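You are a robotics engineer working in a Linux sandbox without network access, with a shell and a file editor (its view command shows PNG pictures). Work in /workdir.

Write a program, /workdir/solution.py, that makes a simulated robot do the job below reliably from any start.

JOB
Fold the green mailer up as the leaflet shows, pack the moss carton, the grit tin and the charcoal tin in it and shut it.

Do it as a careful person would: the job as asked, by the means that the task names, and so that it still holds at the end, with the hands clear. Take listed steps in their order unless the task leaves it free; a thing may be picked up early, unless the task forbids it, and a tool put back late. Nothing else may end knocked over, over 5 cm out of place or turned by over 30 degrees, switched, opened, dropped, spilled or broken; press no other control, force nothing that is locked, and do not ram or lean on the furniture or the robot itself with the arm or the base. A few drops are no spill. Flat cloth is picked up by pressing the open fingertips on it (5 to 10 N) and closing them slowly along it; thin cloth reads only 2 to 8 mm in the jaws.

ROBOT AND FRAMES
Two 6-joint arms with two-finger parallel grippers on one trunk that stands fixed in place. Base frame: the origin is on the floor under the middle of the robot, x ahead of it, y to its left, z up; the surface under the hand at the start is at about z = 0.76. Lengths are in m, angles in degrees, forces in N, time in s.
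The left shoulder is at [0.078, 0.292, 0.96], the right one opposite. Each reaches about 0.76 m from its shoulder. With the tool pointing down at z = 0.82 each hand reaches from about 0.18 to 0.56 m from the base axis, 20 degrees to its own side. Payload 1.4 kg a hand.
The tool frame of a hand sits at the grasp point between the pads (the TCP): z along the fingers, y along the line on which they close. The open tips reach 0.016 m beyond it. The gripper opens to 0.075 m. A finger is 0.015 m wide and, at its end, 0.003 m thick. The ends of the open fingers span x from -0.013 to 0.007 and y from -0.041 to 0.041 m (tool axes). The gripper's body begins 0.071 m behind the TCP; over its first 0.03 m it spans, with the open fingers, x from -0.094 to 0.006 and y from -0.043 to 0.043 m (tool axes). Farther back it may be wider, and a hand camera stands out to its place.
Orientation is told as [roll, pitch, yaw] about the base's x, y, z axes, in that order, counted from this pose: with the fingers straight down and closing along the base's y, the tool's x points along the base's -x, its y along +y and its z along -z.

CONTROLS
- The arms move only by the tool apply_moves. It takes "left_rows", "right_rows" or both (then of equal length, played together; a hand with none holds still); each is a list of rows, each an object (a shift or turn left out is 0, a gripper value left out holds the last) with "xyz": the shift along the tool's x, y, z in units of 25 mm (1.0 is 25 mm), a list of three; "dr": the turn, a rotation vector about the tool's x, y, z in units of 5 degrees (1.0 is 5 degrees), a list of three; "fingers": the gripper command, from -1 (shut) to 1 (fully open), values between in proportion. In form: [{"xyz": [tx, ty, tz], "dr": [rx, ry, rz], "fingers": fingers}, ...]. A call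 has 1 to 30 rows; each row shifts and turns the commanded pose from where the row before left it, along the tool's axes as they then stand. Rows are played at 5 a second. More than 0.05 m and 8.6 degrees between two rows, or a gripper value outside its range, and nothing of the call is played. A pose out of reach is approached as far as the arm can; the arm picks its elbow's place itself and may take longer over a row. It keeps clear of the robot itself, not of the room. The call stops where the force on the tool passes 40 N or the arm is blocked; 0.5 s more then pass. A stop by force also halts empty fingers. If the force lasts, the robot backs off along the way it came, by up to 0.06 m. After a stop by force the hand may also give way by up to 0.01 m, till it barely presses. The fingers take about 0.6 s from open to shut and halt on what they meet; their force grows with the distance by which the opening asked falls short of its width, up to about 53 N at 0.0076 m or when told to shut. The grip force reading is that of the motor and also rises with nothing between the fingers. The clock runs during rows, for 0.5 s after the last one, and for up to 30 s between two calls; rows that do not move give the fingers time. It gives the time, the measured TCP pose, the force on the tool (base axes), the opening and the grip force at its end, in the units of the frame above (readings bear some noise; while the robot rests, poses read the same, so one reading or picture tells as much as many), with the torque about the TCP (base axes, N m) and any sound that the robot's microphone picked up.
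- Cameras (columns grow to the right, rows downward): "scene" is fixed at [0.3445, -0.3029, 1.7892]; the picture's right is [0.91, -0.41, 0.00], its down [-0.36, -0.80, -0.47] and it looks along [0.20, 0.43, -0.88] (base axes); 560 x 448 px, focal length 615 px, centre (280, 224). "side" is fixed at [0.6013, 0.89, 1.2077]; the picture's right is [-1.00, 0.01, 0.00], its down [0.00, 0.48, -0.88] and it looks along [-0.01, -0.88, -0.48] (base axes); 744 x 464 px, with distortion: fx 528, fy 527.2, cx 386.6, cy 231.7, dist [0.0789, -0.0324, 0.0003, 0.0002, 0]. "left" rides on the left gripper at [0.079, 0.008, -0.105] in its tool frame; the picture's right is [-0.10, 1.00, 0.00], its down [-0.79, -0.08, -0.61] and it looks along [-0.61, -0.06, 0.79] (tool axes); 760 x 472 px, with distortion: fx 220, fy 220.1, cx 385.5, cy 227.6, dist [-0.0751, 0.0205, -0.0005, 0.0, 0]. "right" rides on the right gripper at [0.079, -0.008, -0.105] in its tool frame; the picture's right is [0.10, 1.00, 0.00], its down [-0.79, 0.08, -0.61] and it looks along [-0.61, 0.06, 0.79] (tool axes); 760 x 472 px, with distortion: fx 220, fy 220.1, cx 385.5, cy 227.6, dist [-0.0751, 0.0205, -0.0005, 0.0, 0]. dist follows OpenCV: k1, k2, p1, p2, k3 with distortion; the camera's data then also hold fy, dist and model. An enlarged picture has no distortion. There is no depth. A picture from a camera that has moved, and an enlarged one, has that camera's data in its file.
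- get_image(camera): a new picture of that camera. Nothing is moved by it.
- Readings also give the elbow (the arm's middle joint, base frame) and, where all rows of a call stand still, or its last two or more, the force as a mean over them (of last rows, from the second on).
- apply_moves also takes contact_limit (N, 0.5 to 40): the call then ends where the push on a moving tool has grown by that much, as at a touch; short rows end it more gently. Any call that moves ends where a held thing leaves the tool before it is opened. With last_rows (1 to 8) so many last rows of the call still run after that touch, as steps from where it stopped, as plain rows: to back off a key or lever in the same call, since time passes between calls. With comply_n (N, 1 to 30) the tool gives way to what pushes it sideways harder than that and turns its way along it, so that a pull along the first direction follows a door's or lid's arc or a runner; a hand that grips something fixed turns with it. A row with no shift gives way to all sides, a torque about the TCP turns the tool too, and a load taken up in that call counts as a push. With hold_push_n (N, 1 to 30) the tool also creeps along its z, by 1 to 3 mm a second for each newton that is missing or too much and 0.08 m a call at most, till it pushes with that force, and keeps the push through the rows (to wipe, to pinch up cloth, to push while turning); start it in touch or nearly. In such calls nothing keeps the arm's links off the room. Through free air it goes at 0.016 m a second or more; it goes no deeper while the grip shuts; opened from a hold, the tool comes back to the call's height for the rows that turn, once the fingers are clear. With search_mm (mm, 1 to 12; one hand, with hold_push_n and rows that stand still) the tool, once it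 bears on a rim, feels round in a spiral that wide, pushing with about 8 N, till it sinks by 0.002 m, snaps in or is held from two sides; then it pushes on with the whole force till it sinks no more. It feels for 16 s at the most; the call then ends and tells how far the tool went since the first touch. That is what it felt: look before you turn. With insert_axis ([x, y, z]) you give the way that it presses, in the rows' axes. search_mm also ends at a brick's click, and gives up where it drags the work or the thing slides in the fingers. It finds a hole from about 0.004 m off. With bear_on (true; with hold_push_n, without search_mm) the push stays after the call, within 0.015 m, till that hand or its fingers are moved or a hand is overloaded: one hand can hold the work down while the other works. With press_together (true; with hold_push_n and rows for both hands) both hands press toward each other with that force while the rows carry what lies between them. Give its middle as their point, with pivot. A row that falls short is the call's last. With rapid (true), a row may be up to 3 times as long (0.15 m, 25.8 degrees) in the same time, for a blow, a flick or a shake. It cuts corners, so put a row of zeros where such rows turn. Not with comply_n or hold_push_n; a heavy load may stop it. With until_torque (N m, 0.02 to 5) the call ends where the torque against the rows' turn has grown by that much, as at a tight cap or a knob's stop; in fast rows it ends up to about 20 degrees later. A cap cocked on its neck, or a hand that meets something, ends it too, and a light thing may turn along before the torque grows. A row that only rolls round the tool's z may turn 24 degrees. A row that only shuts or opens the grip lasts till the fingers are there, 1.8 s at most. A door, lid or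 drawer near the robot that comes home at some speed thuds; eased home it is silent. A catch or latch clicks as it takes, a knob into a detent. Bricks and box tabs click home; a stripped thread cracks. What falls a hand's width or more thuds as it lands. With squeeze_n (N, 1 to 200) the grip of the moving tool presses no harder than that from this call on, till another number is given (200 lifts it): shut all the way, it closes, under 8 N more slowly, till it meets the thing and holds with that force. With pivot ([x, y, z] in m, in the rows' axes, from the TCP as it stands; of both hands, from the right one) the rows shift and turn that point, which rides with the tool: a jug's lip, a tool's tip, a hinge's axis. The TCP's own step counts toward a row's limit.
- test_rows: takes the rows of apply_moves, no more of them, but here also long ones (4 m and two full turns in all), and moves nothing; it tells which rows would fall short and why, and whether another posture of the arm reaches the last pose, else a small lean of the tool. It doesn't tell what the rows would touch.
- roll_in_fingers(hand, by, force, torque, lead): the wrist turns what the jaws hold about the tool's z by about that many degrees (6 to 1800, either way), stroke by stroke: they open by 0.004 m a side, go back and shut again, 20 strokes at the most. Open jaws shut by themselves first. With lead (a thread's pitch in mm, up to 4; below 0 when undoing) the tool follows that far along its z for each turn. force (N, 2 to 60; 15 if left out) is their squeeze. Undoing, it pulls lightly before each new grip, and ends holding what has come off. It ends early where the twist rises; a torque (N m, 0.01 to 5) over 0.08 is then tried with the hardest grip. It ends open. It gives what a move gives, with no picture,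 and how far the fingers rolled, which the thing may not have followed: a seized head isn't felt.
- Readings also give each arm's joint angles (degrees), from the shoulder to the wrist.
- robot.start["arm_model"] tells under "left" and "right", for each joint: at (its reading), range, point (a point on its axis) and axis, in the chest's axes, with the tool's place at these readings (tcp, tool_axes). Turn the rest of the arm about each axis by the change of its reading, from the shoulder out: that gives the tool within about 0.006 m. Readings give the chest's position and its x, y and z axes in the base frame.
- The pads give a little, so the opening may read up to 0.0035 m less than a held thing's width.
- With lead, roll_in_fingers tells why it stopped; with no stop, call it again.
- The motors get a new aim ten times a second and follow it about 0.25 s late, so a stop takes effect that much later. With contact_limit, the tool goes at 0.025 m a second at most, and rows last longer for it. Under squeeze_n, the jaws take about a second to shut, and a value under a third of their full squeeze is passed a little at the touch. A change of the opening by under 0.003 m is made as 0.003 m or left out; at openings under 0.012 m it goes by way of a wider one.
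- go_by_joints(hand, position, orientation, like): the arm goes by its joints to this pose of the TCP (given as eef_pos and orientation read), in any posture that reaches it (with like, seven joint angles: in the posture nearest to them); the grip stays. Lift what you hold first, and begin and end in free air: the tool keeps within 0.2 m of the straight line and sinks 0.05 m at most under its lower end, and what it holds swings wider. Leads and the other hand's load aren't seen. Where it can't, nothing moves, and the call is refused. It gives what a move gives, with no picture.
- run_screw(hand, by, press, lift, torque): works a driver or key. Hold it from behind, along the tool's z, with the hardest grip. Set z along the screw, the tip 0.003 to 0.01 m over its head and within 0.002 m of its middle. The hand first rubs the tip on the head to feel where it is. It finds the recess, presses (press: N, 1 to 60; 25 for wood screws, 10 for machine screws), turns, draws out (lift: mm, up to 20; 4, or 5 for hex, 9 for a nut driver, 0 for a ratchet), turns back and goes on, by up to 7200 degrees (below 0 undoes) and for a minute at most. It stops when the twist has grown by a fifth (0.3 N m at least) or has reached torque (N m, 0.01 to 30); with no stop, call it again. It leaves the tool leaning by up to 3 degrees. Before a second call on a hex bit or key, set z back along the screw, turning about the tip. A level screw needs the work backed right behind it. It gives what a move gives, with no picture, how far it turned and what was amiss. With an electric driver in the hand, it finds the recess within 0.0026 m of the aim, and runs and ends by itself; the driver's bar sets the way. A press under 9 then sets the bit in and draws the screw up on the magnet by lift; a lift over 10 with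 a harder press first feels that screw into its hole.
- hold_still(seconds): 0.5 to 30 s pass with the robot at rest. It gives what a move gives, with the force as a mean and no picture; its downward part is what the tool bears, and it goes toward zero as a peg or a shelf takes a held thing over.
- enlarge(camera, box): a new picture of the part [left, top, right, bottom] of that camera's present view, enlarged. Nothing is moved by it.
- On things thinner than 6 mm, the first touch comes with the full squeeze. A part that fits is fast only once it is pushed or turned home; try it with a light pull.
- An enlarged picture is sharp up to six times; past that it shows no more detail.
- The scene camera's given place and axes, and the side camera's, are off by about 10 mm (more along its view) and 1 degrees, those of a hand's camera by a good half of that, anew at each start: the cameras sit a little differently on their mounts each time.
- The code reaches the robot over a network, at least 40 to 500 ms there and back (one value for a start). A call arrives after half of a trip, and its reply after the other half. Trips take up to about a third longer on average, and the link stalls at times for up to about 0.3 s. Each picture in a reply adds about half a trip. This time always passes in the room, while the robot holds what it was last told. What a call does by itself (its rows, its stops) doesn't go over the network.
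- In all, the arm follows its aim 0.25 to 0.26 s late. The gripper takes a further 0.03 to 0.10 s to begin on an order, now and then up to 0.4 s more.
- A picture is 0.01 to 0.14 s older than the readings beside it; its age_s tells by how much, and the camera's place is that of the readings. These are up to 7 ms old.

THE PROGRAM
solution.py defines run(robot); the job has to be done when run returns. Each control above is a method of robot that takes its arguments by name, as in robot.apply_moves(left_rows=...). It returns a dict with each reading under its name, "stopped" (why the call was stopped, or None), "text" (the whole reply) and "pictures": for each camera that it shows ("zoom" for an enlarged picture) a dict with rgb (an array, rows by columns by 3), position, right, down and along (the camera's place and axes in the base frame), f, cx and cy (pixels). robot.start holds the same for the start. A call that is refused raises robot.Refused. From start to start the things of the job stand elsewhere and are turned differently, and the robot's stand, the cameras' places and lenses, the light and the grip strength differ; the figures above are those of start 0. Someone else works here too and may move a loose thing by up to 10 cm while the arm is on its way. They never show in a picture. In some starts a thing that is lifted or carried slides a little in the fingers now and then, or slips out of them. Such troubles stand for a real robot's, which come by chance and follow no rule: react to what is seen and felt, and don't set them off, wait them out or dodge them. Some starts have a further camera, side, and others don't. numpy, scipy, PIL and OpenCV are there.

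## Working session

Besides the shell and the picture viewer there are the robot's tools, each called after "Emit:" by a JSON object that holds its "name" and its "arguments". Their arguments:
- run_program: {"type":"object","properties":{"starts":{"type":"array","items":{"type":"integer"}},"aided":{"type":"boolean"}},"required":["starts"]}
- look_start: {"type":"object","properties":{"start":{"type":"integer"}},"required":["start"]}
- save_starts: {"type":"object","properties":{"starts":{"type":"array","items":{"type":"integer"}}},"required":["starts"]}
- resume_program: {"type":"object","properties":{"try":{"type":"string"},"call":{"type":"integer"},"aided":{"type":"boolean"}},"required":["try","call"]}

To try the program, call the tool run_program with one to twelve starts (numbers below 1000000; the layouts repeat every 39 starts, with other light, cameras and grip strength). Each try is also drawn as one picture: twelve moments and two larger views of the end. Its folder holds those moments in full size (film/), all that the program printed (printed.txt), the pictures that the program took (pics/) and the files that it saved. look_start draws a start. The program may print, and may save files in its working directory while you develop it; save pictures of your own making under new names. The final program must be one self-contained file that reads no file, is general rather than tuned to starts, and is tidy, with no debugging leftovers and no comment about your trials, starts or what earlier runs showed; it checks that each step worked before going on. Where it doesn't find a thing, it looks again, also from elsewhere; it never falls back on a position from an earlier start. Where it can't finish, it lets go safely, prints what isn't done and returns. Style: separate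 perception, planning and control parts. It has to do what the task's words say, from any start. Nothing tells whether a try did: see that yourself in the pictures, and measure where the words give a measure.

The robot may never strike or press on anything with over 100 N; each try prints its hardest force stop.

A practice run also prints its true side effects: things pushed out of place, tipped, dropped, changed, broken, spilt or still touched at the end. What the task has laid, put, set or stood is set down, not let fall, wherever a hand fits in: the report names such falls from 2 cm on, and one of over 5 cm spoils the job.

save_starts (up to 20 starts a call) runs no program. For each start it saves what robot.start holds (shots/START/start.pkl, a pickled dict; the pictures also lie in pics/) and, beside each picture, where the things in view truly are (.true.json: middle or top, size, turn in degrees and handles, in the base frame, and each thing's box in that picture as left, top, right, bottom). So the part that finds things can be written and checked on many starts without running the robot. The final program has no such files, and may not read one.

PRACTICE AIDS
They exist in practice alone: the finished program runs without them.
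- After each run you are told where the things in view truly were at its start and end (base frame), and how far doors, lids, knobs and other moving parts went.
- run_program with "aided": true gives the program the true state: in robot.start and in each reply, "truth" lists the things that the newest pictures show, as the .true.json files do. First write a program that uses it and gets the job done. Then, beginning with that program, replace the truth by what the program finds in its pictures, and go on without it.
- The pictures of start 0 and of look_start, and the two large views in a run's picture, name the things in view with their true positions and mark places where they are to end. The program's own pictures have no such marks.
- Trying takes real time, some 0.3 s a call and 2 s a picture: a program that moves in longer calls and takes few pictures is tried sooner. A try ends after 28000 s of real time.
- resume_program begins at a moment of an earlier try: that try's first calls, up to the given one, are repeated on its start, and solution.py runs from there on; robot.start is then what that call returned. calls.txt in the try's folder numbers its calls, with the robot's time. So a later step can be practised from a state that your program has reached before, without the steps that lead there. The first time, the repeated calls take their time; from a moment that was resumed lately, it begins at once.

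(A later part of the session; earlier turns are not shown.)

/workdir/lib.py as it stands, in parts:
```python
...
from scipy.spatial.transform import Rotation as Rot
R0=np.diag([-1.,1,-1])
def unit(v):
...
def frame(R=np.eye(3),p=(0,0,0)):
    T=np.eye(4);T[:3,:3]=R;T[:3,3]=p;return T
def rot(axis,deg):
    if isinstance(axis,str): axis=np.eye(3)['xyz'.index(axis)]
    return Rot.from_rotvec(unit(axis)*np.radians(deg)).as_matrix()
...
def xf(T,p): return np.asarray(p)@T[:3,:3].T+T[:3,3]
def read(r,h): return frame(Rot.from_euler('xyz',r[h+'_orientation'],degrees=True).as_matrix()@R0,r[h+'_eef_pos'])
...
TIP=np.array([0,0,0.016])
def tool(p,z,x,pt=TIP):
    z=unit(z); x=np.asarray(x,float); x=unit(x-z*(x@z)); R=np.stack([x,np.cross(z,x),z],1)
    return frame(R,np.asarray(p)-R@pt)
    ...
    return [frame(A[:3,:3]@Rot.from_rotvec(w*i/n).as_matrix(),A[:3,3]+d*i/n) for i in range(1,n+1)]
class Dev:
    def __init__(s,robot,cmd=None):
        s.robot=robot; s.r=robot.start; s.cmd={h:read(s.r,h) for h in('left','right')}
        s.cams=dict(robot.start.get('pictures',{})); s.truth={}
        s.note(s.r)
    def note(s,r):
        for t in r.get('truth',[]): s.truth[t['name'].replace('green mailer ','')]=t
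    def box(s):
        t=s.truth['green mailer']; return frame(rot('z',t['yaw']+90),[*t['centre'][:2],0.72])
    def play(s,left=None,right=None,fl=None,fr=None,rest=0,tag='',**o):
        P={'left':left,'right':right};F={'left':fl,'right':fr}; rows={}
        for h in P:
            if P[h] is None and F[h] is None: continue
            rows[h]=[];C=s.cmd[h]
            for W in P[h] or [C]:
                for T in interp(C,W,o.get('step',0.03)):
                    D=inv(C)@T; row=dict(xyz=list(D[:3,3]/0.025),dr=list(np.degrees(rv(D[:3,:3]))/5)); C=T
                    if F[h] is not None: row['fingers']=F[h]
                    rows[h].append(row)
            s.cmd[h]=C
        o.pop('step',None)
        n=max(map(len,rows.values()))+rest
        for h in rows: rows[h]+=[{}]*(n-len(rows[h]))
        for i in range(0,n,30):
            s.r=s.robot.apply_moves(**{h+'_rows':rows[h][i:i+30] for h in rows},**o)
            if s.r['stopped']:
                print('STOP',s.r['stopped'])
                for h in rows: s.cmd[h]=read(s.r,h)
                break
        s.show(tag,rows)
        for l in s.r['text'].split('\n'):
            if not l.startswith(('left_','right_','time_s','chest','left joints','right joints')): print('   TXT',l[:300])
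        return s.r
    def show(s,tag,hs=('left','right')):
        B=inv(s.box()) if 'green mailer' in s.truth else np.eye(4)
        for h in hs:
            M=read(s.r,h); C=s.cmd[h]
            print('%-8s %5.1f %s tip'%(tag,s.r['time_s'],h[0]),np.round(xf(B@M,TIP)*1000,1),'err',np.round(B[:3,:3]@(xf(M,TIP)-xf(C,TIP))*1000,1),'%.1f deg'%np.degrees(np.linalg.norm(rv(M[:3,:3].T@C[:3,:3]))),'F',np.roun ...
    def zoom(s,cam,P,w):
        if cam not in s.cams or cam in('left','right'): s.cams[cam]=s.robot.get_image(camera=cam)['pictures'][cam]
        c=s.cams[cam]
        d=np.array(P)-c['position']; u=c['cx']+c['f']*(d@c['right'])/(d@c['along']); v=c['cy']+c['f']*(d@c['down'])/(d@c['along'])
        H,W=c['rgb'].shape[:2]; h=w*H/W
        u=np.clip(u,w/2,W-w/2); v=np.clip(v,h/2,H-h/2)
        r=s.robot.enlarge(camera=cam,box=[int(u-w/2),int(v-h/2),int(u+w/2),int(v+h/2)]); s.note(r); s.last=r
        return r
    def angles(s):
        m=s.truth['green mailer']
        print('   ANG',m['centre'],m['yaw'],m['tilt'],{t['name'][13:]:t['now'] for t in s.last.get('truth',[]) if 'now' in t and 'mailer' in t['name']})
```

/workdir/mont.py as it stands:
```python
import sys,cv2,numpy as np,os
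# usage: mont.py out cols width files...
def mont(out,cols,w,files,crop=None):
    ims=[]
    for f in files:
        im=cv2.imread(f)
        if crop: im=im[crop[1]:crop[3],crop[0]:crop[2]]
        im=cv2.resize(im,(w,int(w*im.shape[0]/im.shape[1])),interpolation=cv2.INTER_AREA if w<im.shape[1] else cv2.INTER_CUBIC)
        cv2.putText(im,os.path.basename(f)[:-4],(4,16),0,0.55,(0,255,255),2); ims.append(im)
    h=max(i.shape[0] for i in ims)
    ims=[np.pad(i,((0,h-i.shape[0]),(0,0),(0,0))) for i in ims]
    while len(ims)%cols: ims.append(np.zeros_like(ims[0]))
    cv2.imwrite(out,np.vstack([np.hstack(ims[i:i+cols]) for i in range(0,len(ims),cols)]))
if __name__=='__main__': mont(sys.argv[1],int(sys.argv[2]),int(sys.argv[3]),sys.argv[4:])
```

View /workdir/v/a.png

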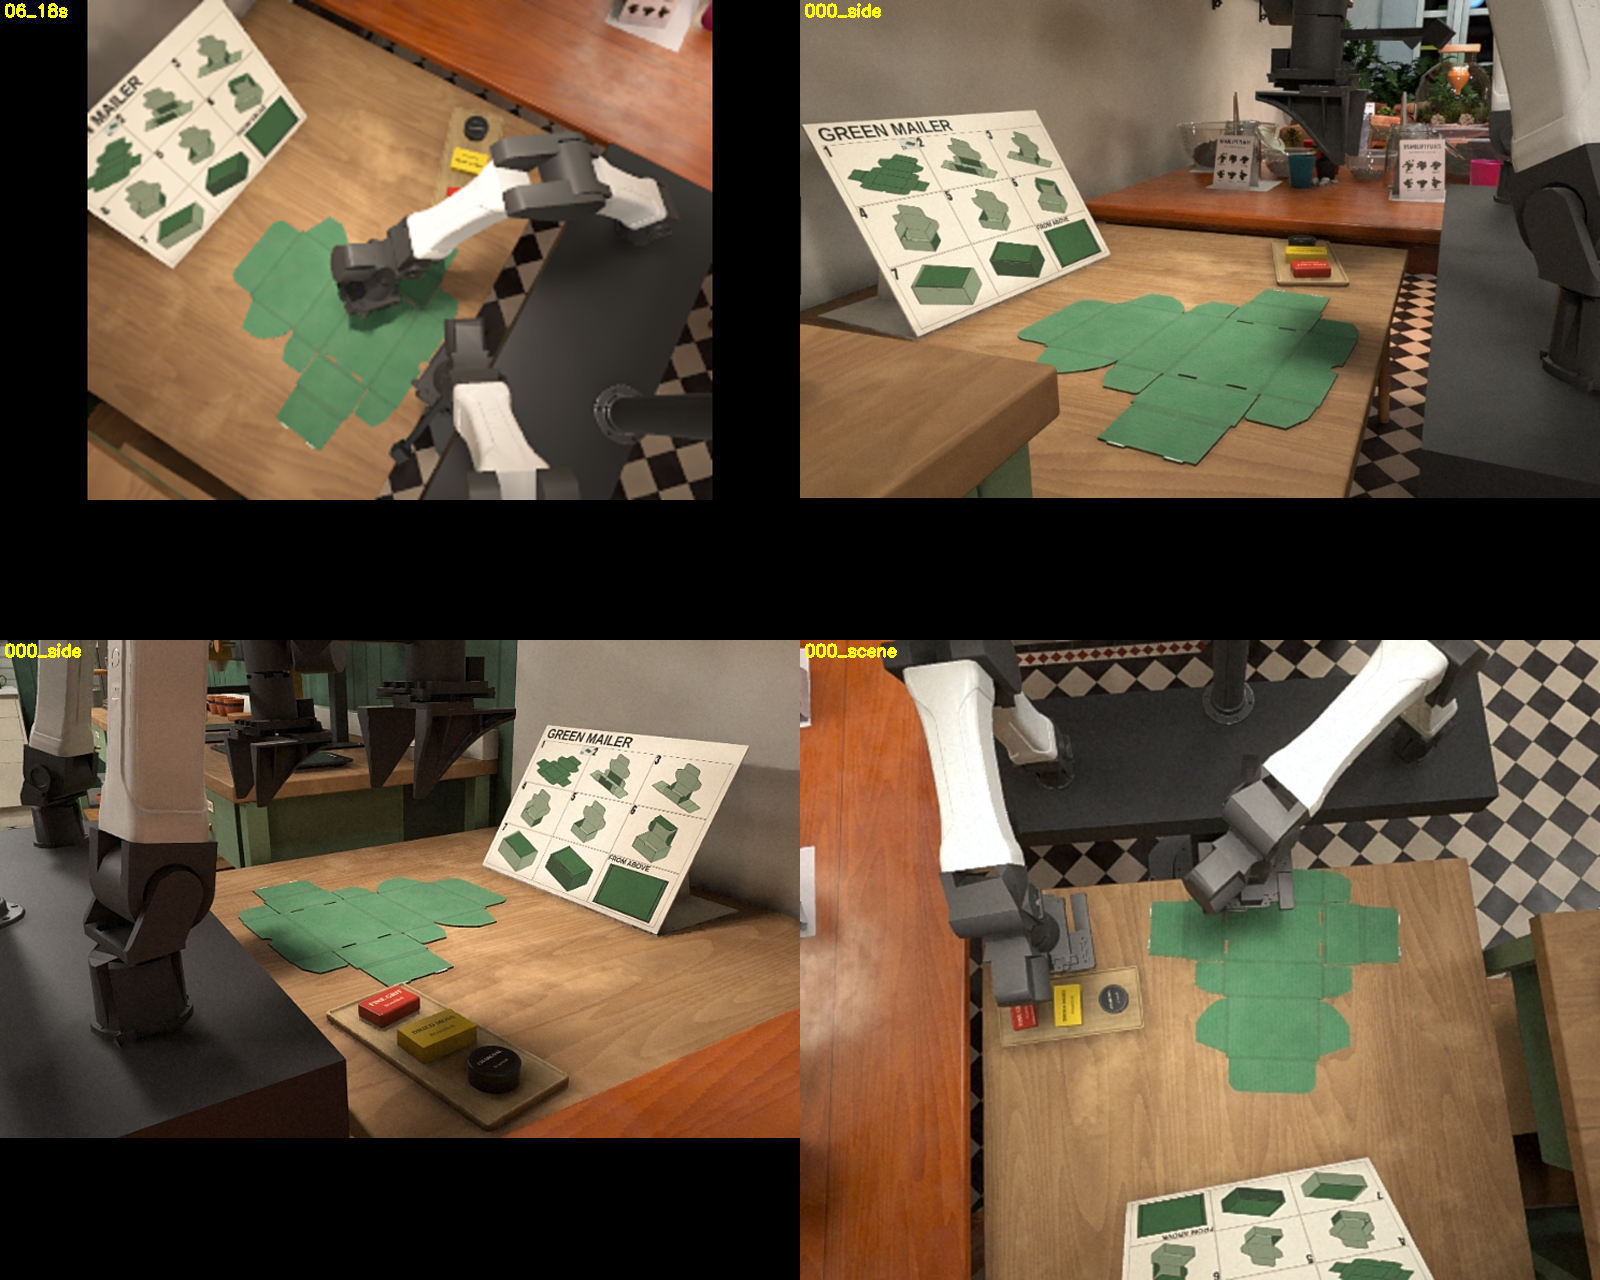

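```bash
cd /workdir; python3 - <<'E'
s=open('lib.py').read()
s=s.replace("R0=np.diag","_log=open('log.txt','a')\ndef log(*a): print(*a,file=_log,flush=True)\nR0=np.diag",1)
s=s.replace("print('STOP'","log('STOP'").replace("print('   TXT'","log('   TXT'").replace("print('%-8s","log('%-8s")
s=s.replace("""        print('   ANG',m['centre'],m['yaw'],m['tilt'],{t['name'][13:]:t['now'] for t in s.last.get('truth',[]) if 'now' in t and 'mailer' in t['name']})""",
"""        log('   ANG',m['centre'],m['yaw'],m['tilt'],' '.join('%s=%d'%(''.join(w[0] for w in t['name'][13:].split()),t['now']) for t in s.last.get('truth',[]) if 'now' in t and 'mailer' in t['name'] and abs(t['now'])>0.5))""")
open('lib.py','w').write(s)
E
cat > pr <<'E'
#!/bin/bash
d=$(ls -d runs/* | tail -1); echo $d; cat $(find $d -name log.txt) $d/printed.txt
E
cat > exp.py <<'E'
def run(robot):
    d=Dev(robot); B=d.box()
    T=lambda p,z,x: B@tool(np.array(p)/1000,z,x)
    zr=[0.1,0.5,-1]; xr=[-0.5,-1,0]
    zl=[0.1,-0.2,-1]; xl=[0,1,0]
    d.play(right=[T([20,-20,60],zr,xr)],left=[T([-120,60,120],zl,xl),T([-132,60,30],zl,xl)],fl=-1,fr=-1,rest=2)
    d.play(right=[T([20,-20,-30],zr,xr)],rest=2,step=0.01)
    for z in (5,-5):
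        d.play(left=[T([-132,60,z],zl,xl)],rest=2,tag='L%d'%z)
    def look(): d.zoom('side',xf(B,[-0.08,0.05,0.03]),260); d.angles()
    look()
    for x in (-124,-118,-112):
        d.play(left=[T([x,60,-5],zl,xl)],rest=2,tag='x%d'%x)
    look()
    for a in (10,20,30,45,60):
        d.play(left=[T([-56.5-55*np.cos(np.radians(a)),60,55*np.sin(np.radians(a))-2],zl,xl)],rest=2,tag='a%d'%a)
        look()
    d.play(left=[T([-135,60,40],zl,xl)],rest=2,tag='off'); look()
    for x in (-60,-35,-15):
        d.play(left=[T([x,60,25],zl,xl)],rest=2,tag='push',step=0.01); look()
        d.play(left=[T([-125,60,35],zl,xl)],rest=2,tag='off',step=0.01); look()
    robot.hold_still(seconds=20); look()
E
./mk
```

```text
(no output)
```

Emit:
{"name": "run_program", "arguments": {"starts": [22], "aided": true}}

```text
start 22: the program ran to its end; ended at 62 s after 35 calls; force stops 0; side effects: refill is still touched; picture: runs/009_start22/film.png
truly, at the start (base frame, m): green mailer middle [0.377, 0.072, 0.721], turned -94.0 degrees; moss carton middle [0.384, -0.323, 0.736], turned 15.0 degrees; green mailer inside top [0.381, 0.072, 0.723], turned -94.0 degrees; grit tin middle [0.359, -0.245, 0.735], turned 23.0 degrees; charcoal tin middle [0.409, -0.401, 0.736], turned 22.0 degrees; green mailer right front ear middle [0.281, -0.036, 0.721], turned to -0.0 degrees (shut 90.0, open 0.0); green mailer front wall middle [0.288, 0.079, 0.721], turned to 0.0 degrees (shut 90.0, open 0.0); goods tray middle [0.384, -0.323, 0.725], turned 18.0 degrees; green mailer right outer wall middle [0.368, -0.054, 0.721], turned to -0.0 degrees (shut 90.0, open 0.0); green mailer right wall top middle [0.365, -0.089, 0.721], turned to 0.0 degrees (shut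 90.0, open 0.0); green mailer right inner wall middle [0.362, -0.124, 0.721], turned to 0.0 degrees (shut 90.0, open 0.0); green mailer right back ear middle [0.456, -0.049, 0.721], turned to 0.0 degrees (shut 90.0, open 0.0); green mailer left front ear middle [0.298, 0.193, 0.721], turned to -0.0 degrees (shut 90.0, open 0.0); green mailer back wall middle [0.466, 0.065, 0.721], turned to -0.0 degrees (shut 90.0, open 0.0); green mailer left outer wall middle [0.386, 0.198, 0.721], turned to -0.0 degrees (shut 90.0, open 0.0); green mailer left wall top middle [0.389, 0.234, 0.721], turned to 0.0 degrees (shut 90.0, open 0.0)
truly, at the end (base frame, m): green mailer middle [0.383, 0.08, 0.721], turned -94.0 degrees; moss carton middle [0.384, -0.323, 0.736], turned 15.0 degrees; green mailer inside top [0.387, 0.08, 0.723], turned -94.0 degrees; grit tin middle [0.359, -0.245, 0.735], turned 23.0 degrees; charcoal tin middle [0.409, -0.401, 0.736], turned 22.0 degrees; green mailer back wall middle [0.472, 0.074, 0.721], turned to 0.0 degrees (shut 90.0, open 0.0); green mailer front wall middle [0.295, 0.087, 0.722], turned to 0.0 degrees (shut 90.0, open 0.0); green mailer left front ear middle [0.304, 0.201, 0.722], turned to -0.0 degrees (shut 90.0, open 0.0); green mailer right outer wall middle [0.374, -0.045, 0.722], turned to 0.0 degrees (shut 90.0, open 0.0); green mailer right back ear middle [0.462, -0.041, 0.722], turned to 0.0 degrees (shut 90.0, open 0.0); green mailer right wall top middle [0.371, -0.081, 0.722], turned to -0.0 degrees (shut 90.0, open 0.0); green mailer right front ear middle [0.287, -0.028, 0.722], turned to 0.0 degrees (shut 90.0, open 0.0); green mailer left outer wall middle [0.392, 0.206, 0.722], turned to 0.0 degrees (shut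 90.0, open 0.0); green mailer left back ear middle [0.479, 0.188, 0.722], turned to 0.0 degrees (shut 90.0, open 0.0); green mailer lid middle [0.559, 0.067, 0.722], turned to -0.0 degrees (shut 90.0, open 0.0); green mailer right inner wall middle [0.368, -0.116, 0.722], turned to -0.0 degrees (shut 90.0, open 0.0)
truly, parts that move: green mailer right front ear turns from 90 (shut) to 0 (open) degrees: -0 at the start, -0 to -0 on the way, 0 at the end; green mailer front wall turns from 90 (shut) to 0 (open) degrees: 0 at the start, 0 to 0 on the way, 0 at the end; green mailer right outer wall turns from 90 (shut) to 0 (open) degrees: -0 at the start, -0 to 0.1 on the way, 0 at the end; green mailer right wall top turns from 90 (shut) to 0 (open) degrees: 0 at the start, 0 to 0 on the way, -0 at the end; green mailer right inner wall turns from 90 (shut) to 0 (open) degrees: 0 at the start, 0 to 0 on the way, -0 at the end; green mailer right back ear turns from 90 (shut) to 0 (open) degrees: 0 at the start, 0 to 0 on the way, 0 at the end; green mailer left front ear turns from 90 (shut) to 0 (open) degrees: -0 at the start, -0 to -0 on the way, -0 at the end; green mailer back wall turns from 90 (shut) to 0 (open) degrees: -0 at the start, -0 to -0 on the way, 0 at the end
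```

```bash
cd /workdir; ./pr | cut -c1-170; d=$(ls -d runs/* | tail -1); python3 mont.py v/a.png 5 360 $d/pics/*zoom.png
```

```text
runs/009_start22
           4.2 l tip [-131.    60.3   31.6] err [1.  0.3 1.6] 0.4 deg F [0.7 0.7 0.7] op 0.0
           4.2 r tip [ 20.9 -22.1  61.1] err [ 0.9 -2.1  1.1] 0.4 deg F [-0.3 -0.9  0.2] op 0.0
           7.2 r tip [ 29.  -10.4   1.5] err [ 9.   9.6 31.5] 2.5 deg F [-4.7 -6.1 12.8] op 0.0
L5         8.4 l tip [-131.3   60.2    6.3] err [0.7 0.2 1.3] 0.3 deg F [0.2 0.7 1. ] op 0.0
L-5        9.7 l tip [-131.6   60.3   -0.4] err [0.4 0.3 4.6] 0.4 deg F [-1.7  1.3 10.9] op 0.0
   ANG [0.382, 0.079, 0.721] -94.0 0 
x-124     11.0 l tip [-134.9   54.    -0.5] err [-6.4  1.3  4.5] 0.8 deg F [-5.   0.6 11.5] op 0.0
x-118     12.2 l tip [-134.4   54.1   -0.3] err [-11.9   1.4   4.7] 2.1 deg F [-6.4  0.2 13.1] op 0.0
x-112     13.5 l tip [-134.4   54.3   -0.2] err [-17.9   1.7   4.8] 3.4 deg F [-7.2 -0.1 14.4] op 0.0
   ANG [0.382, 0.079, 0.721] -94.0 0 
a10       14.8 l tip [-119.2   52.4    5.9] err [-4.  -0.3 -1.7] 1.1 deg F [-0.8 -0.1 -1.2] op 0.0
   ANG [0.382, 0.079, 0.721] -94.0 0 
a20       16.2 l tip [-116.3   51.9   15. ] err [-3.6 -0.8 -1.8] 0.8 deg F [-0.4 -0.1 -1.4] op 0.0
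   ANG [0.382, 0.079, 0.721] -94.0 0 
a30       17.6 l tip [-111.3   52.    24. ] err [-2.7 -0.7 -1.5] 0.6 deg F [-0.5 -0.7 -1.4] op 0.0
   ANG [0.382, 0.079, 0.721] -94.0 0 
a45       18.9 l tip [-102.5   52.2   35.1] err [-2.6 -0.5 -1.8] 0.6 deg F [-0.7 -0.7 -1.9] op 0.0
   ANG [0.382, 0.079, 0.721] -94.0 0 
a60       20.3 l tip [-90.7  53.   42.9] err [-2.2  0.3 -2.8] 0.4 deg F [-0.5  0.1 -1.4] op 0.0
   ANG [0.382, 0.079, 0.721] -94.0 0 
off       21.9 l tip [-138.8   53.1   39.7] err [ 0.7  0.5 -0.3] 0.4 deg F [ 1.7 -0.6 -1.1] op 0.0
   ANG [0.383, 0.079, 0.721] -94.0 0 
push      24.6 l tip [-66.4  53.   26.3] err [-0.9  0.4  1.3] 0.1 deg F [-2.1  1.2  0.6] op 0.0
   ANG [0.383, 0.079, 0.721] -94.0 0 
off       27.2 l tip [-130.9   52.8   34.9] err [-0.4  0.2 -0.1] 0.6 deg F [ 1.7 -0.4 -1. ] op 0.0
   ANG [0.383, 0.08, 0.721] -94.0 0 
push      30.4 l tip [-40.4  51.8  25. ] err [-0.   0.2 -0. ] 0.2 deg F [-2.4  0.5  0.5] op 0.0
   ANG [0.383, 0.08, 0.721] -94.0 0 
off       33.5 l tip [-130.4   51.4   34.2] err [-0.  -0.2 -0.8] 0.7 deg F [ 1.5 -0.4 -0.8] op 0.0
   ANG [0.383, 0.08, 0.721] -94.0 0 
push      37.1 l tip [-29.9  51.5  26.9] err [-9.5 -0.1  1.9] 1.2 deg F [-4.5  1.2  2.4] op 0.0
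   ANG [0.383, 0.08, 0.721] -94.0 0 
off       40.7 l tip [-132.7   52.    34.4] err [-2.3  0.4 -0.6] 0.7 deg F [ 1.8 -0.6 -0.8] op 0.0
   ANG [0.383, 0.08, 0.721] -94.0 0 
   ANG [0.383, 0.08, 0.721] -94.0 0 
```

View /workdir/v/a.png

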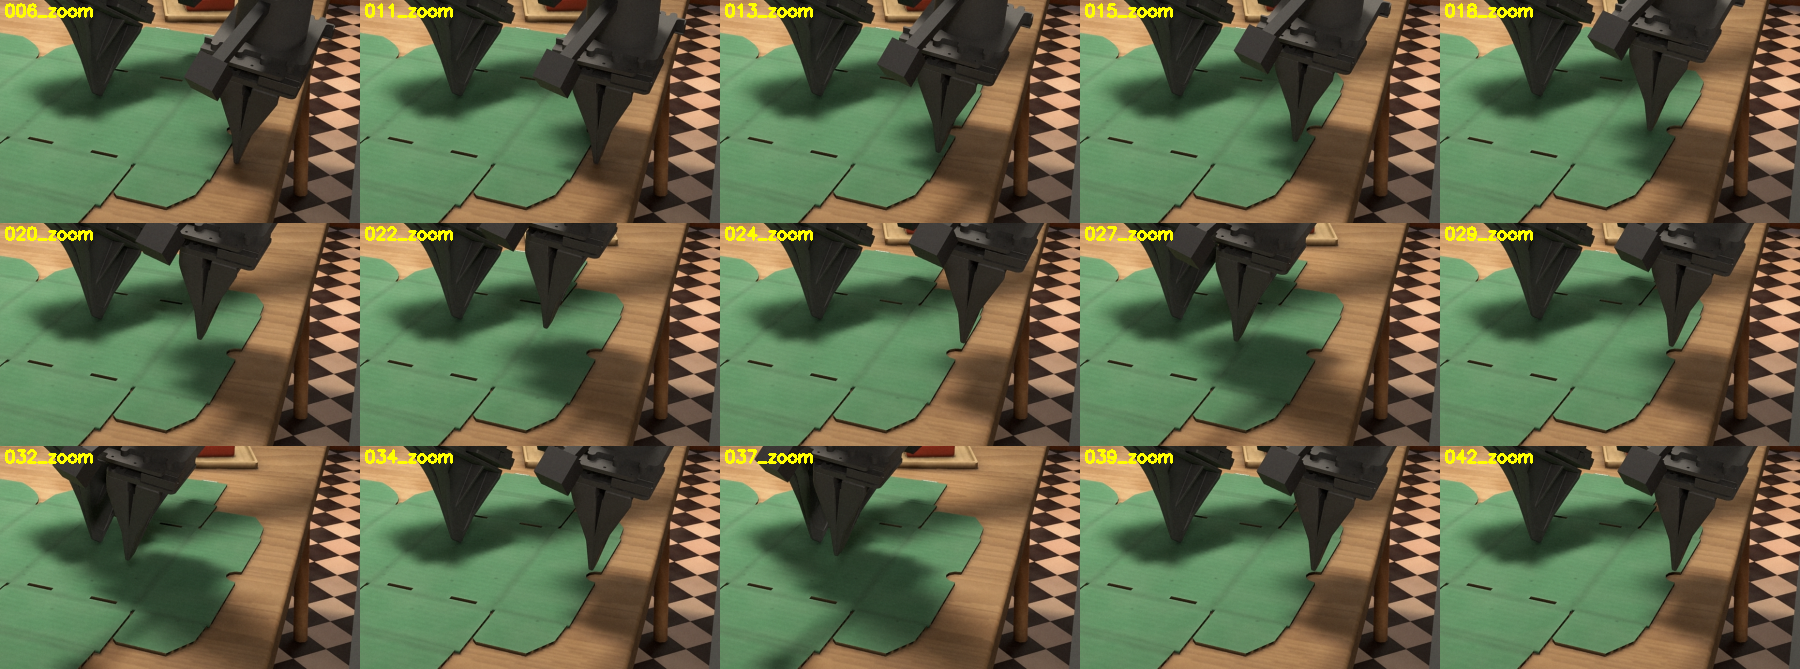

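```bash
cd /workdir; cat > t5.py <<'E'
exec(open('lib.py').read())
import pickle
np.set_printoptions(precision=4,suppress=True,linewidth=150)
for s in (0,5,9):
  d=pickle.load(open(f'shots/{s}/start.pkl','rb'))
  for h in('left','right'):
    m=d['arm_model'][h]; idx=[0,1,3,4,5,6]
    P=np.array(m['point'])[idx]+[0,0,0.96];A=np.array(m['axis'])[idx];q=np.array(m['at'])[idx]
    T=frame(np.array(m['tool_axes']).T,np.array(m['tcp'])+[0,0,0.96])
    q0=np.array([0,0,90,90,90,0])
    for i in range(6):
        R=rot(A[i],q0[i]-q[i]); G=frame(R,P[i]-R@P[i])
        P[i+1:]=xf(G,P[i+1:]);A[i+1:]=A[i+1:]@R.T;T=G@T
    if s==0: print(h);print(np.hstack([P,A]));print(T)
    else: print(P[2:].ravel(),T[:3,3])
E
python3 t5.py
```

```text
left
[[ 0.06    0.3     0.9191  0.      0.     -1.    ]
 [ 0.08    0.3     0.96    0.      1.      0.    ]
 [ 0.08    0.3     1.224   0.      1.     -0.    ]
 [ 0.3251  0.3     1.284   0.      1.     -0.    ]
 [ 0.3645  0.3     1.2099  1.     -0.     -0.0001]
 [ 0.325   0.3     1.1747  0.0001 -0.      1.    ]]
[[-1.      0.0001 -0.0001  0.281 ]
 [ 0.0001  1.      0.      0.3   ]
 [ 0.0001  0.     -1.      1.0437]
 [ 0.      0.      0.      1.    ]]
right
[[ 0.06   -0.3     0.9191  0.      0.      1.    ]
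 [ 0.08   -0.2999  0.96   -0.      1.      0.    ]
 [ 0.08   -0.3     1.224  -0.      1.      0.    ]
 [ 0.325  -0.3     1.284  -0.      1.      0.    ]
 [ 0.3646 -0.3     1.21   -1.     -0.0001  0.0001]
 [ 0.325  -0.3     1.1747 -0.0002  0.     -1.    ]]
[[-1.     -0.0001 -0.0002  0.281 ]
 [-0.      1.      0.     -0.3   ]
 [ 0.0001  0.     -1.      1.0437]
 [ 0.      0.      0.      1.    ]]
[0.08   0.3    1.224  0.325  0.3    1.284  0.3645 0.3    1.21   0.325  0.3    1.1747] [0.281  0.3    1.0437]
[ 0.08   -0.3     1.224   0.325  -0.3     1.284   0.3645 -0.3     1.21    0.325  -0.3     1.1747] [ 0.281  -0.3     1.0437]
[0.08   0.3    1.224  0.3251 0.3    1.284  0.3645 0.3    1.21   0.325  0.3001 1.1748] [0.281  0.3    1.0438]
[ 0.08   -0.2999  1.224   0.325  -0.3     1.284   0.3645 -0.3     1.21    0.325  -0.3     1.1747] [ 0.281  -0.3     1.0437]
```

```bash
cd /workdir; python3 - <<'E'
s=open('lib.py').read()
s=s.replace("class Dev:",'''SIDE={'left':1,'right':-1}
QLO=np.array([-148,-88,2,-88,2,-118.]);QHI=np.array([173,118,175,88,178,118.])
QREF=np.array([0,0,90,90,90,0.])
def chain(h,q):
    s=SIDE[h]; y=0.3*s
    P=np.array([[.06,y,.9191],[.08,y,.96],[.08,y,1.224],[.325,y,1.284],[.325,y,1.21],[.325,y,1.21]])
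    A=np.array([[0,0,-s],[0,1,0],[0,1,0],[0,1,0],[s,0,0],[0,0,s]],float)
    Rs=Rot.from_rotvec(A*np.radians(np.asarray(q)-QREF)[:,None]).as_matrix()
    G=np.eye(4);links=[]
    for i in range(6):
        G=G@frame(Rs[i],P[i]-Rs[i]@P[i]); links.append(G); P[i]=xf(G,P[i]);A[i]=G[:3,:3]@A[i]
    return G@frame(R0,[.281,y,1.0437]),P,A,links
def fk(h,q): return chain(h,q)[0]
def jac(h,q,pt=np.zeros(3)):
    T,P,A,_=chain(h,q); return np.vstack([np.cross(A,xf(T,pt)-P).T,A.T])
def ik(h,T):
    s=SIDE[h]; W=xf(T,[-.044,0,-.1663])-[.06,.3*s,.96]
    az=np.arctan2(W[1],W[0]); Rz=rot('z',np.degrees(az)); R=Rz.T@T[:3,:3]; z=R[:,2]
    pitch=np.arctan2(-z[0],-z[2]); roll=np.arcsin(np.clip(z[1],-1,1))
    L=(rot('y',np.degrees(pitch))@rot('x',np.degrees(roll))).T@R@R0.T
    spin=np.arctan2(L[1,0],L[0,0])
    r=np.hypot(W[0],W[1])-.02+.074*np.sin(pitch); e=W[2]+.074*np.cos(pitch)
    a,b=.264,np.hypot(.245,.06); c=(r*r+e*e-a*a-b*b)/(2*a*b)
    if abs(c)>1: return None
    bend=np.arccos(c); q2=np.arctan2(r,e)-np.arctan2(b*np.sin(bend),a+b*c); q3=bend+np.arctan2(.06,.245)
    return np.degrees([-s*az,q2,q3,np.pi+pitch-q2-q3,np.pi/2+s*roll,s*spin])
def joints(r,h): return np.delete(r[h+'_joint angles'],2)
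KP=np.array([80,80,80,10,10,10.])
def loaded(h,T,F,pt=TIP):
    """command that rests at T while the point pt pushes on the world with F"""
    q=ik(h,T); return fk(h,q+np.degrees(jac(h,q,pt)[:3].T@np.asarray(F,float)/KP))
class Dev:''',1)
s=s.replace("        s.show(tag,rows)\n","        s.show(tag,rows)\n        import pickle; pickle.dump((dict(s.cmd),{k:v for k,v in s.r.items() if k not in('pictures','truth')}),open('rec.pkl','ab'))\n")
open('lib.py','w').write(s)
E
cat > t5.py <<'E'
exec(open('lib.py').read())
import pickle
np.set_printoptions(precision=2,suppress=True,linewidth=150)
for h in SIDE:
    for k in range(3):
        q=np.random.uniform([-40,0,50,-50,30,-100],[40,70,140,80,150,100]); print(ik(h,fk(h,q))-q)
    d=pickle.load(open(f'shots/5/start.pkl','rb')); print(ik(h,read(d,h))-joints(d,h))
B=frame(rot('z',-4),[.377,.072,.72])
T=B@tool([-.112,.06,-.005],[0.1,-0.2,-1],[0,1,0]); q=ik('left',T);J=jac('left',q,TIP)[:3]
print(q,1000*B[:3,:3].T@J@np.diag(1/KP)@J.T@B[:3,:3]@[-7.2,-.1,14.4],'vs -17.9 1.7 4.8')
T=B@tool([.02,-.02,-.03],[0.1,0.5,-1],[-.5,-1,0]); q=ik('right',T);J=jac('right',q,TIP)[:3]
print(q,1000*B[:3,:3].T@J@np.diag(1/KP)@J.T@B[:3,:3]@[-4.7,-6.1,12.8],'vs 9 9.6 31.5')
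E
python3 t5.py
```

```text
[ 0. -0.  0.  0.  0.  0.]
[ 0. -0. -0.  0.  0.  0.]
[-0.  0. -0.  0.  0. -0.]
[ 0.02  0.05 -0.04  0.01  0.07  0.02]
[ 0.  0.  0. -0. -0.  0.]
[ 0.  0. -0. -0.  0.  0.]
[ 0.  0.  0. -0.  0.  0.]
[ 0.02  0.05 -0.04  0.04 -0.02  0.02]
[ 41.19  24.17 143.66   0.83  84.46 -52.82] [-30.83   5.25   1.24] vs -17.9 1.7 4.8
[ 42.09  55.45  90.75  10.55  75.83 -12.65] [-15.82  -7.25  16.71] vs 9 9.6 31.5
```

```bash
cd /workdir; cat > exp.py <<'E'
def run(robot):
    d=Dev(robot)
    T=lambda p,z,x: tool(np.array(p)/1000+[0,0,.72],z,x)
    d.play(left=[T([300,330,200],[0,0,-1],[-1,0,0])],fl=-1,fr=-1)
    for p,z,x in (([520,-160,0],[0,0,-1],[-1,0,0]),([600,-200,0],[0.6,0.4,-1],[-1,-1,0])):
        p=np.array(p)
        d.play(right=[T(p+[0,0,100],z,x),T(p+[0,0,10],z,x)],rest=3)
        for o in ((0,0,3),(0,0,-3),(0,0,-8),(0,0,-14),(0,0,-14),(0,0,-20),(0,0,-30),(10,0,-30),(20,0,-30),(0,0,-30),(-20,0,-30),(0,0,-30),(0,15,-30),(0,-15,-30),(0,0,-15),(0,0,-5),(0,0,10),(0,0,10)):
            d.play(right=[T(p+o,z,x)],rest=4,step=0.01)
        d.play(right=[T(p+[0,0,100],z,x)])
E
./mk; cat > t6.py <<'E'
exec(open('lib.py').read())
import pickle,glob,sys
np.set_printoptions(precision=2,suppress=True,linewidth=170)
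f=open(glob.glob(sorted(glob.glob('runs/*'))[-1]+'/**/rec.pkl',recursive=True)[0],'rb')
h='right'
while 1:
    try: c,r=pickle.load(f)
    except EOFError: break
    q=ik(h,read(r,h)); dq=ik(h,c[h])-q; F=np.array(r.get(h+'_mean force',r[h+'_wrist_force']))
    tau=-jac(h,q).T@np.r_[F,r[h+'_moment']]
    print(np.round(1000*(xf(read(r,h),TIP)-[0,0,.72]),1),F,'dq',dq,'tau',tau)
E
```

```text
(no output)
```

Emit:
{"name": "run_program", "arguments": {"starts": [22], "aided": true}}

```text
start 22: the program ran to its end; ended at 76 s after 41 calls; force stops 0; side effects: none; picture: runs/010_start22/film.png
truly, at the start (base frame, m): green mailer middle [0.377, 0.072, 0.721], turned -94.0 degrees; moss carton middle [0.384, -0.323, 0.736], turned 15.0 degrees; green mailer inside top [0.381, 0.072, 0.723], turned -94.0 degrees; grit tin middle [0.359, -0.245, 0.735], turned 23.0 degrees; charcoal tin middle [0.409, -0.401, 0.736], turned 22.0 degrees; green mailer right front ear middle [0.281, -0.036, 0.721], turned to -0.0 degrees (shut 90.0, open 0.0); green mailer front wall middle [0.288, 0.079, 0.721], turned to 0.0 degrees (shut 90.0, open 0.0); goods tray middle [0.384, -0.323, 0.725], turned 18.0 degrees; green mailer right outer wall middle [0.368, -0.054, 0.721], turned to -0.0 degrees (shut 90.0, open 0.0); green mailer right wall top middle [0.365, -0.089, 0.721], turned to 0.0 degrees (shut 90.0, open 0.0); green mailer right inner wall middle [0.362, -0.124, 0.721], turned to 0.0 degrees (shut 90.0, open 0.0); green mailer right back ear middle [0.456, -0.049, 0.721], turned to 0.0 degrees (shut 90.0, open 0.0); green mailer left front ear middle [0.298, 0.193, 0.721], turned to -0.0 degrees (shut 90.0, open 0.0); green mailer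 back wall middle [0.466, 0.065, 0.721], turned to -0.0 degrees (shut 90.0, open 0.0); green mailer left outer wall middle [0.386, 0.198, 0.721], turned to -0.0 degrees (shut 90.0, open 0.0); green mailer left wall top middle [0.389, 0.234, 0.721], turned to 0.0 degrees (shut 90.0, open 0.0)
truly, at the end (base frame, m): green mailer middle [0.377, 0.072, 0.721], turned -94.0 degrees; moss carton middle [0.384, -0.323, 0.736], turned 15.0 degrees; green mailer inside top [0.381, 0.072, 0.723], turned -94.0 degrees; grit tin middle [0.359, -0.245, 0.735], turned 23.0 degrees; charcoal tin middle [0.409, -0.401, 0.736], turned 22.0 degrees; green mailer right lid wing middle [0.545, -0.047, 0.721], turned to 0.0 degrees (shut 90.0, open 0.0); green mailer right back ear middle [0.456, -0.049, 0.721], turned to 0.0 degrees (shut 90.0, open 0.0); green mailer left inner wall middle [0.392, 0.269, 0.721], turned to 0.0 degrees (shut 90.0, open 0.0); green mailer left wall top middle [0.389, 0.234, 0.721], turned to 0.0 degrees (shut 90.0, open 0.0); goods tray middle [0.384, -0.323, 0.725], turned 18.0 degrees; green mailer left front ear middle [0.298, 0.193, 0.721], turned to -0.0 degrees (shut 90.0, open 0.0); green mailer right inner wall middle [0.362, -0.124, 0.721], turned to 0.0 degrees (shut 90.0, open 0.0); green mailer left outer wall middle [0.386, 0.198, 0.721], turned to -0.0 degrees (shut 90.0, open 0.0); green mailer right wall top middle [0.365, -0.089, 0.721], turned to 0.0 degrees (shut 90.0, open 0.0); green mailer right outer wall middle [0.368, -0.054, 0.721], turned to -0.0 degrees (shut 90.0, open 0.0); green mailer tuck flap middle [0.636, 0.053, 0.721], turned to -0.0 degrees (shut 90.0, open 0.0)
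truly, parts that move: green mailer right front ear turns from 90 (shut) to 0 (open) degrees: -0 at the start, -0 to -0 on the way, -0 at the end; green mailer front wall turns from 90 (shut) to 0 (open) degrees: 0 at the start, 0 to 0 on the way, 0 at the end; green mailer right outer wall turns from 90 (shut) to 0 (open) degrees: -0 at the start, -0 to -0 on the way, -0 at the end; green mailer right wall top turns from 90 (shut) to 0 (open) degrees: 0 at the start, 0 to 0 on the way, 0 at the end; green mailer right inner wall turns from 90 (shut) to 0 (open) degrees: 0 at the start, 0 to 0 on the way, 0 at the end; green mailer right back ear turns from 90 (shut) to 0 (open) degrees: 0 at the start, 0 to 0 on the way, 0 at the end; green mailer left front ear turns from 90 (shut) to 0 (open) degrees: -0 at the start, -0 to -0 on the way, -0 at the end; green mailer back wall turns from 90 (shut) to 0 (open) degrees: -0 at the start, -0 to -0 on the way, -0 at the end
```

```bash
cd /workdir; python3 t6.py; ./pr | grep -E "TXT|STOP"
```

```text
[ 324.7 -305.3  243.4] [-0.8 -0.4  0.2] dq [-0.09 -0.02  0.02 -0.   -0.    0.01] tau [ 0.15  0.06 -0.15 -0.2  -0.03 -0.02]
[ 521.5 -160.3   10.7] [0.68 0.3  0.58] dq [ 0.09 -0.38  0.94 -0.44  0.07  0.19] tau [-0.05  0.42  0.32  0.15  0.04 -0.  ]
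[ 521.  -160.2    5. ] [-2.14 -0.64  0.8 ] dq [ 0.06 -0.01  0.51 -0.37  0.07  0.16] tau [-0.01 -0.12 -0.47 -0.57  0.    0.04]
[ 520.6 -160.2    1.2] [-0.04 -0.51  1.94] dq [ 0.05  0.41  0.16 -0.45  0.07  0.15] tau [ 0.23  0.93  0.42 -0.05 -0.06  0.02]
[ 520.7 -160.2    1. ] [-3.95 -1.43  3.12] dq [ 0.06  0.86  0.36 -1.09  0.07  0.16] tau [ 0.11  0.52 -0.56 -1.13 -0.01  0.06]
[ 520.6 -160.2    0.8] [-3.05 -1.11  4.7 ] dq [ 0.05  1.54  0.32 -1.73  0.07  0.15] tau [ 0.09  1.49  0.08 -0.93  0.04  0.04]
[ 520.6 -160.2    0.8] [-3.03 -1.31  4.62] dq [ 0.05  1.54  0.32 -1.73  0.07  0.15] tau [ 0.17  1.44  0.05 -0.94  0.02  0.07]
[ 520.4 -160.2    0.7] [-1.6  -0.79  6.77] dq [ 0.06  2.1   0.51 -2.59  0.1   0.16] tau [ 0.12  2.76  0.91 -0.68  0.02  0.05]
[ 520.6 -160.4    0.3] [-5.4  -1.65  9.74] dq [ 0.06  2.95  1.   -4.04  0.03  0.16] tau [-0.06  3.25  0.4  -1.75  0.1   0.14]
[ 523.5 -160.7    0.9] [2.27 0.44 8.25] dq [-0.1   2.35  1.94 -5.94  0.04 -0.09] tau [ 0.15  4.24  2.15  0.04  0.06 -0.06]
   TXT right hand out of reach, approached as far as the arm can: row 2 (row 2: the arm can't take that pose from this posture; short by 0.007 m and 0.0 degrees)Traceback (most recent call last):
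  File "/workdir/t6.py", line 9, in <module>
    q=ik(h,read(r,h)); dq=ik(h,c[h])-q; F=np.array(r.get(h+'_mean force',r[h+'_wrist_force']))
                          ~~~~~~~~~~^~
TypeError: unsupported operand type(s) for -: 'NoneType' and 'float'
```

```bash
cd /workdir; cat > t6.py <<'E'
exec(open('lib.py').read())
import pickle,glob,sys
np.set_printoptions(precision=2,suppress=True,linewidth=190)
f=open(glob.glob(sorted(glob.glob('runs/*'))[-1]+'/**/rec.pkl',recursive=True)[0],'rb')
h='right';k=0
while 1:
    try: c,r=pickle.load(f)
    except EOFError: break
    k+=1
    q=ik(h,read(r,h)); qc=ik(h,c[h])
    if qc is None or k<20: continue
    dq=qc-q; F=np.array(r.get(h+'_mean force',r[h+'_wrist_force']))
    J=jac(h,q); W=-np.linalg.solve(J.T,KP*np.radians(dq))
    print(np.round(1000*(xf(read(r,h),TIP)-[0,0,.72]),1),F,r[h+'_moment'],'dq',dq,'W',W)
print(q)
E
python3 t6.py
```

```text
[ 511.1 -162.1    3.1] [ 1.11 -0.16 -0.85] [0.04, 0.0, 0.0] dq [ 0.12  1.76 -5.34  2.76  0.43  0.12] W [-126.21  -35.     -0.94    8.57  -30.64   -1.76]
[ 592.9 -199.3   13.7] [-1.08  0.09  1.  ] [-0.01, 0.01, -0.03] dq [-0.2   1.86 -2.92  1.35 -0.14 -0.35] W [-34.91  -3.43   5.07   1.06  -7.4   -1.25]
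[ 592.6 -199.4    6.2] [-2.01 -0.03  1.25] [0.04, 0.0, -0.05] dq [-0.21  1.8  -2.88  1.25 -0.17 -0.39] W [-34.14  -3.33   5.52   1.01  -7.18  -1.22]
[ 592.3 -199.7   -0.2] [-1.56 -0.09  0.87] [0.01, 0.01, -0.04] dq [-0.2   1.77 -2.91  1.23 -0.22 -0.34] W [-34.16  -3.37   5.93   0.99  -7.15  -1.21]
[ 592.4 -199.8   -3.3] [-3.1  -0.24  2.65] [-0.03, -0.05, -0.01] dq [-0.18  2.02 -2.91  0.97 -0.22 -0.33] W [-35.01  -3.55   7.16   0.97  -7.17  -1.21]
[ 592.5 -199.8   -3.5] [-5.8  -0.7   5.69] [-0.02, -0.03, 0.03] dq [-0.15  2.8  -2.87  0.08 -0.12 -0.29] W [-37.49  -4.07  10.27   0.95  -7.27  -1.21]
[ 592.5 -199.8   -3.6] [-5.08 -0.69  5.36] [-0.02, -0.05, -0.02] dq [-0.13  2.82 -2.97  0.25 -0.05 -0.31] W [-38.53  -4.24  10.3    1.01  -7.52  -1.25]
[ 592.5 -199.7   -3.7] [-8.61 -1.59  8.77] [-0.09, -0.05, 0.02] dq [-0.15  3.63 -2.92 -0.73 -0.09 -0.36] W [-40.92  -4.59  13.48   0.94  -7.59  -1.27]
[ 592.3 -199.5   -4.4] [-12.24  -2.43  14.36] [-0.04, -0.07, 0.02] dq [-0.16  4.95 -2.95 -2.2  -0.04 -0.38] W [-46.05  -5.4   18.72   0.91  -7.99  -1.34]
[ 592.6 -198.3   -4.1] [-15.37  -3.25  16.63] [0.0, -0.01, 0.08] dq [-0.05  5.36 -2.72 -5.27  0.98 -0.81] W [-46.47  -5.75  20.38   0.95  -7.76  -1.38]
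[ 593.2 -198.4   -3.8] [-16.02  -3.38  18.13] [-0.03, 0.02, 0.05] dq [ 0.07  5.86 -2.99 -7.61  1.67 -1.02] W [-52.48  -6.68  22.1    1.16  -8.91  -1.63]
[ 592.4 -197.7   -4.2] [-7.16 -2.44 14.57] [0.04, 0.04, 0.06] dq [ 0.28  4.49 -1.75 -3.54  1.71 -0.93] W [-32.88  -5.07  17.23   0.85  -5.05  -0.91]
[ 591.4 -197.5   -4.5] [-1.73 -1.54  8.15] [0.09, 0.03, 0.01] dq [ 0.29  3.17 -1.4   1.93  0.99 -0.64] W [-24.97  -3.94  11.45   0.88  -4.36  -0.77]
[ 592.6 -198.    -4.4] [-12.27  -2.48  14.51] [-0.04, -0.07, 0.04] dq [ 0.03  4.74 -2.5  -2.53  0.87 -0.86] W [-41.13  -5.22  17.98   0.94  -6.91  -1.27]
[ 592.4 -196.5   -4.1] [-13.25  -5.45  16.94] [0.01, -0.05, 0.07] dq [ 1.08  5.02 -2.61 -3.42 -0.02 -0.48] W [-42.62  -9.18  19.12   1.44  -7.11  -0.89]
[ 593.2 -201.3   -4. ] [-6.31  0.14 10.35] [-0.03, 0.08, -0.02] dq [-0.76  4.31 -1.7  -2.7   2.04 -1.26] W [-32.43  -1.36  16.39   0.36  -5.07  -1.24]
[ 592.8 -197.7   -3.5] [-5.39 -1.66  6.96] [0.09, -0.02, 0.07] dq [ 0.23  2.57 -2.11 -0.71  1.61 -0.52] W [-29.37  -4.29   9.59   1.07  -5.41  -0.91]
[ 592.8 -197.7   -3.1] [ 0.76 -0.06  1.39] [0.06, 0.04, 0.0] dq [ 0.21  1.16 -1.87  0.37  1.55 -0.5 ] W [-21.9   -3.21   4.2    1.03  -4.46  -0.72]
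[ 592.6 -200.2    5.9] [ 1.93 -0.05 -1.41] [0.01, 0.02, 0.0] dq [ 0.12  0.65 -2.48  1.71  0.56 -0.41] W [-25.95  -3.15   1.43   1.12  -5.86  -0.97]
[ 592.6 -200.2    6. ] [ 1.59 -0.05 -0.71] [0.04, -0.02, 0.0] dq [ 0.12  0.67 -2.48  1.7   0.56 -0.41] W [-26.    -3.16   1.48   1.12  -5.86  -0.97]
[ 591.  -201.3   95.3] [-1.2 -0.7 -2.3] [0.01, -0.07, -0.04] dq [ 0.15  1.23 -3.22  1.64  0.35 -0.36] W [-36.33  -4.25  -4.57   1.67  -8.73  -1.37]
[  8.11  43.16  84.41  19.71  75.1  -34.58]
```

```bash
cd /workdir
cat > exp.py <<'E'
def run(robot):
    d=Dev(robot); B=d.box()
    T=lambda p,z,x: B@tool(np.array(p)/1000,z,x)
    W=lambda F: B[:3,:3]@np.array(F,float)
    zr=[0.1,0.5,-1]; xr=[-0.5,-1,0]
    zl=[0.1,-0.2,-1]; xl=[0,1,0]
    d.play(right=[T([25,-25,60],zr,xr)],left=[T([-120,60,120],zl,xl),T([-130,60,30],zl,xl)],fl=-1,fr=-1,rest=2)
    d.play(right=[T([25,-25,0],zr,xr)],rest=2,step=0.01)
    d.play(right=[loaded('right',read(d.r,'right'),[0,0,-15])],rest=2,step=0.01)
    d.play(left=[T([-130,60,-2],zl,xl)],rest=2,tag='L',step=0.01)
    def look(): d.zoom('side',xf(B,[-0.08,0.05,0.03]),260); d.angles()
    look()
    for f in (1,3,6):
        d.play(left=[loaded('left',T([-124,60,-0.4],zl,xl),W([f,0,-0.5]))],rest=2,tag='x%d'%f)
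    look()
    for a in (5,10,20,30,45,60):
        d.play(left=[loaded('left',T([-56.5-67*np.cos(np.radians(a)),60,67*np.sin(np.radians(a))],zl,xl),W([6*np.cos(np.radians(a)),0,0]))],rest=2,tag='a%d'%a)
        look()
    d.play(left=[T([-135,60,40],zl,xl)],rest=2,tag='off'); look()
    for x in (-60,-40):
        d.play(left=[T([x,60,25],zl,xl)],rest=2,tag='push',step=0.01); look()
        d.play(left=[T([-125,60,35],zl,xl)],rest=2,tag='off',step=0.01); look()
    robot.hold_still(seconds=20); look()
E
./mk
```

```text
(no output)
```

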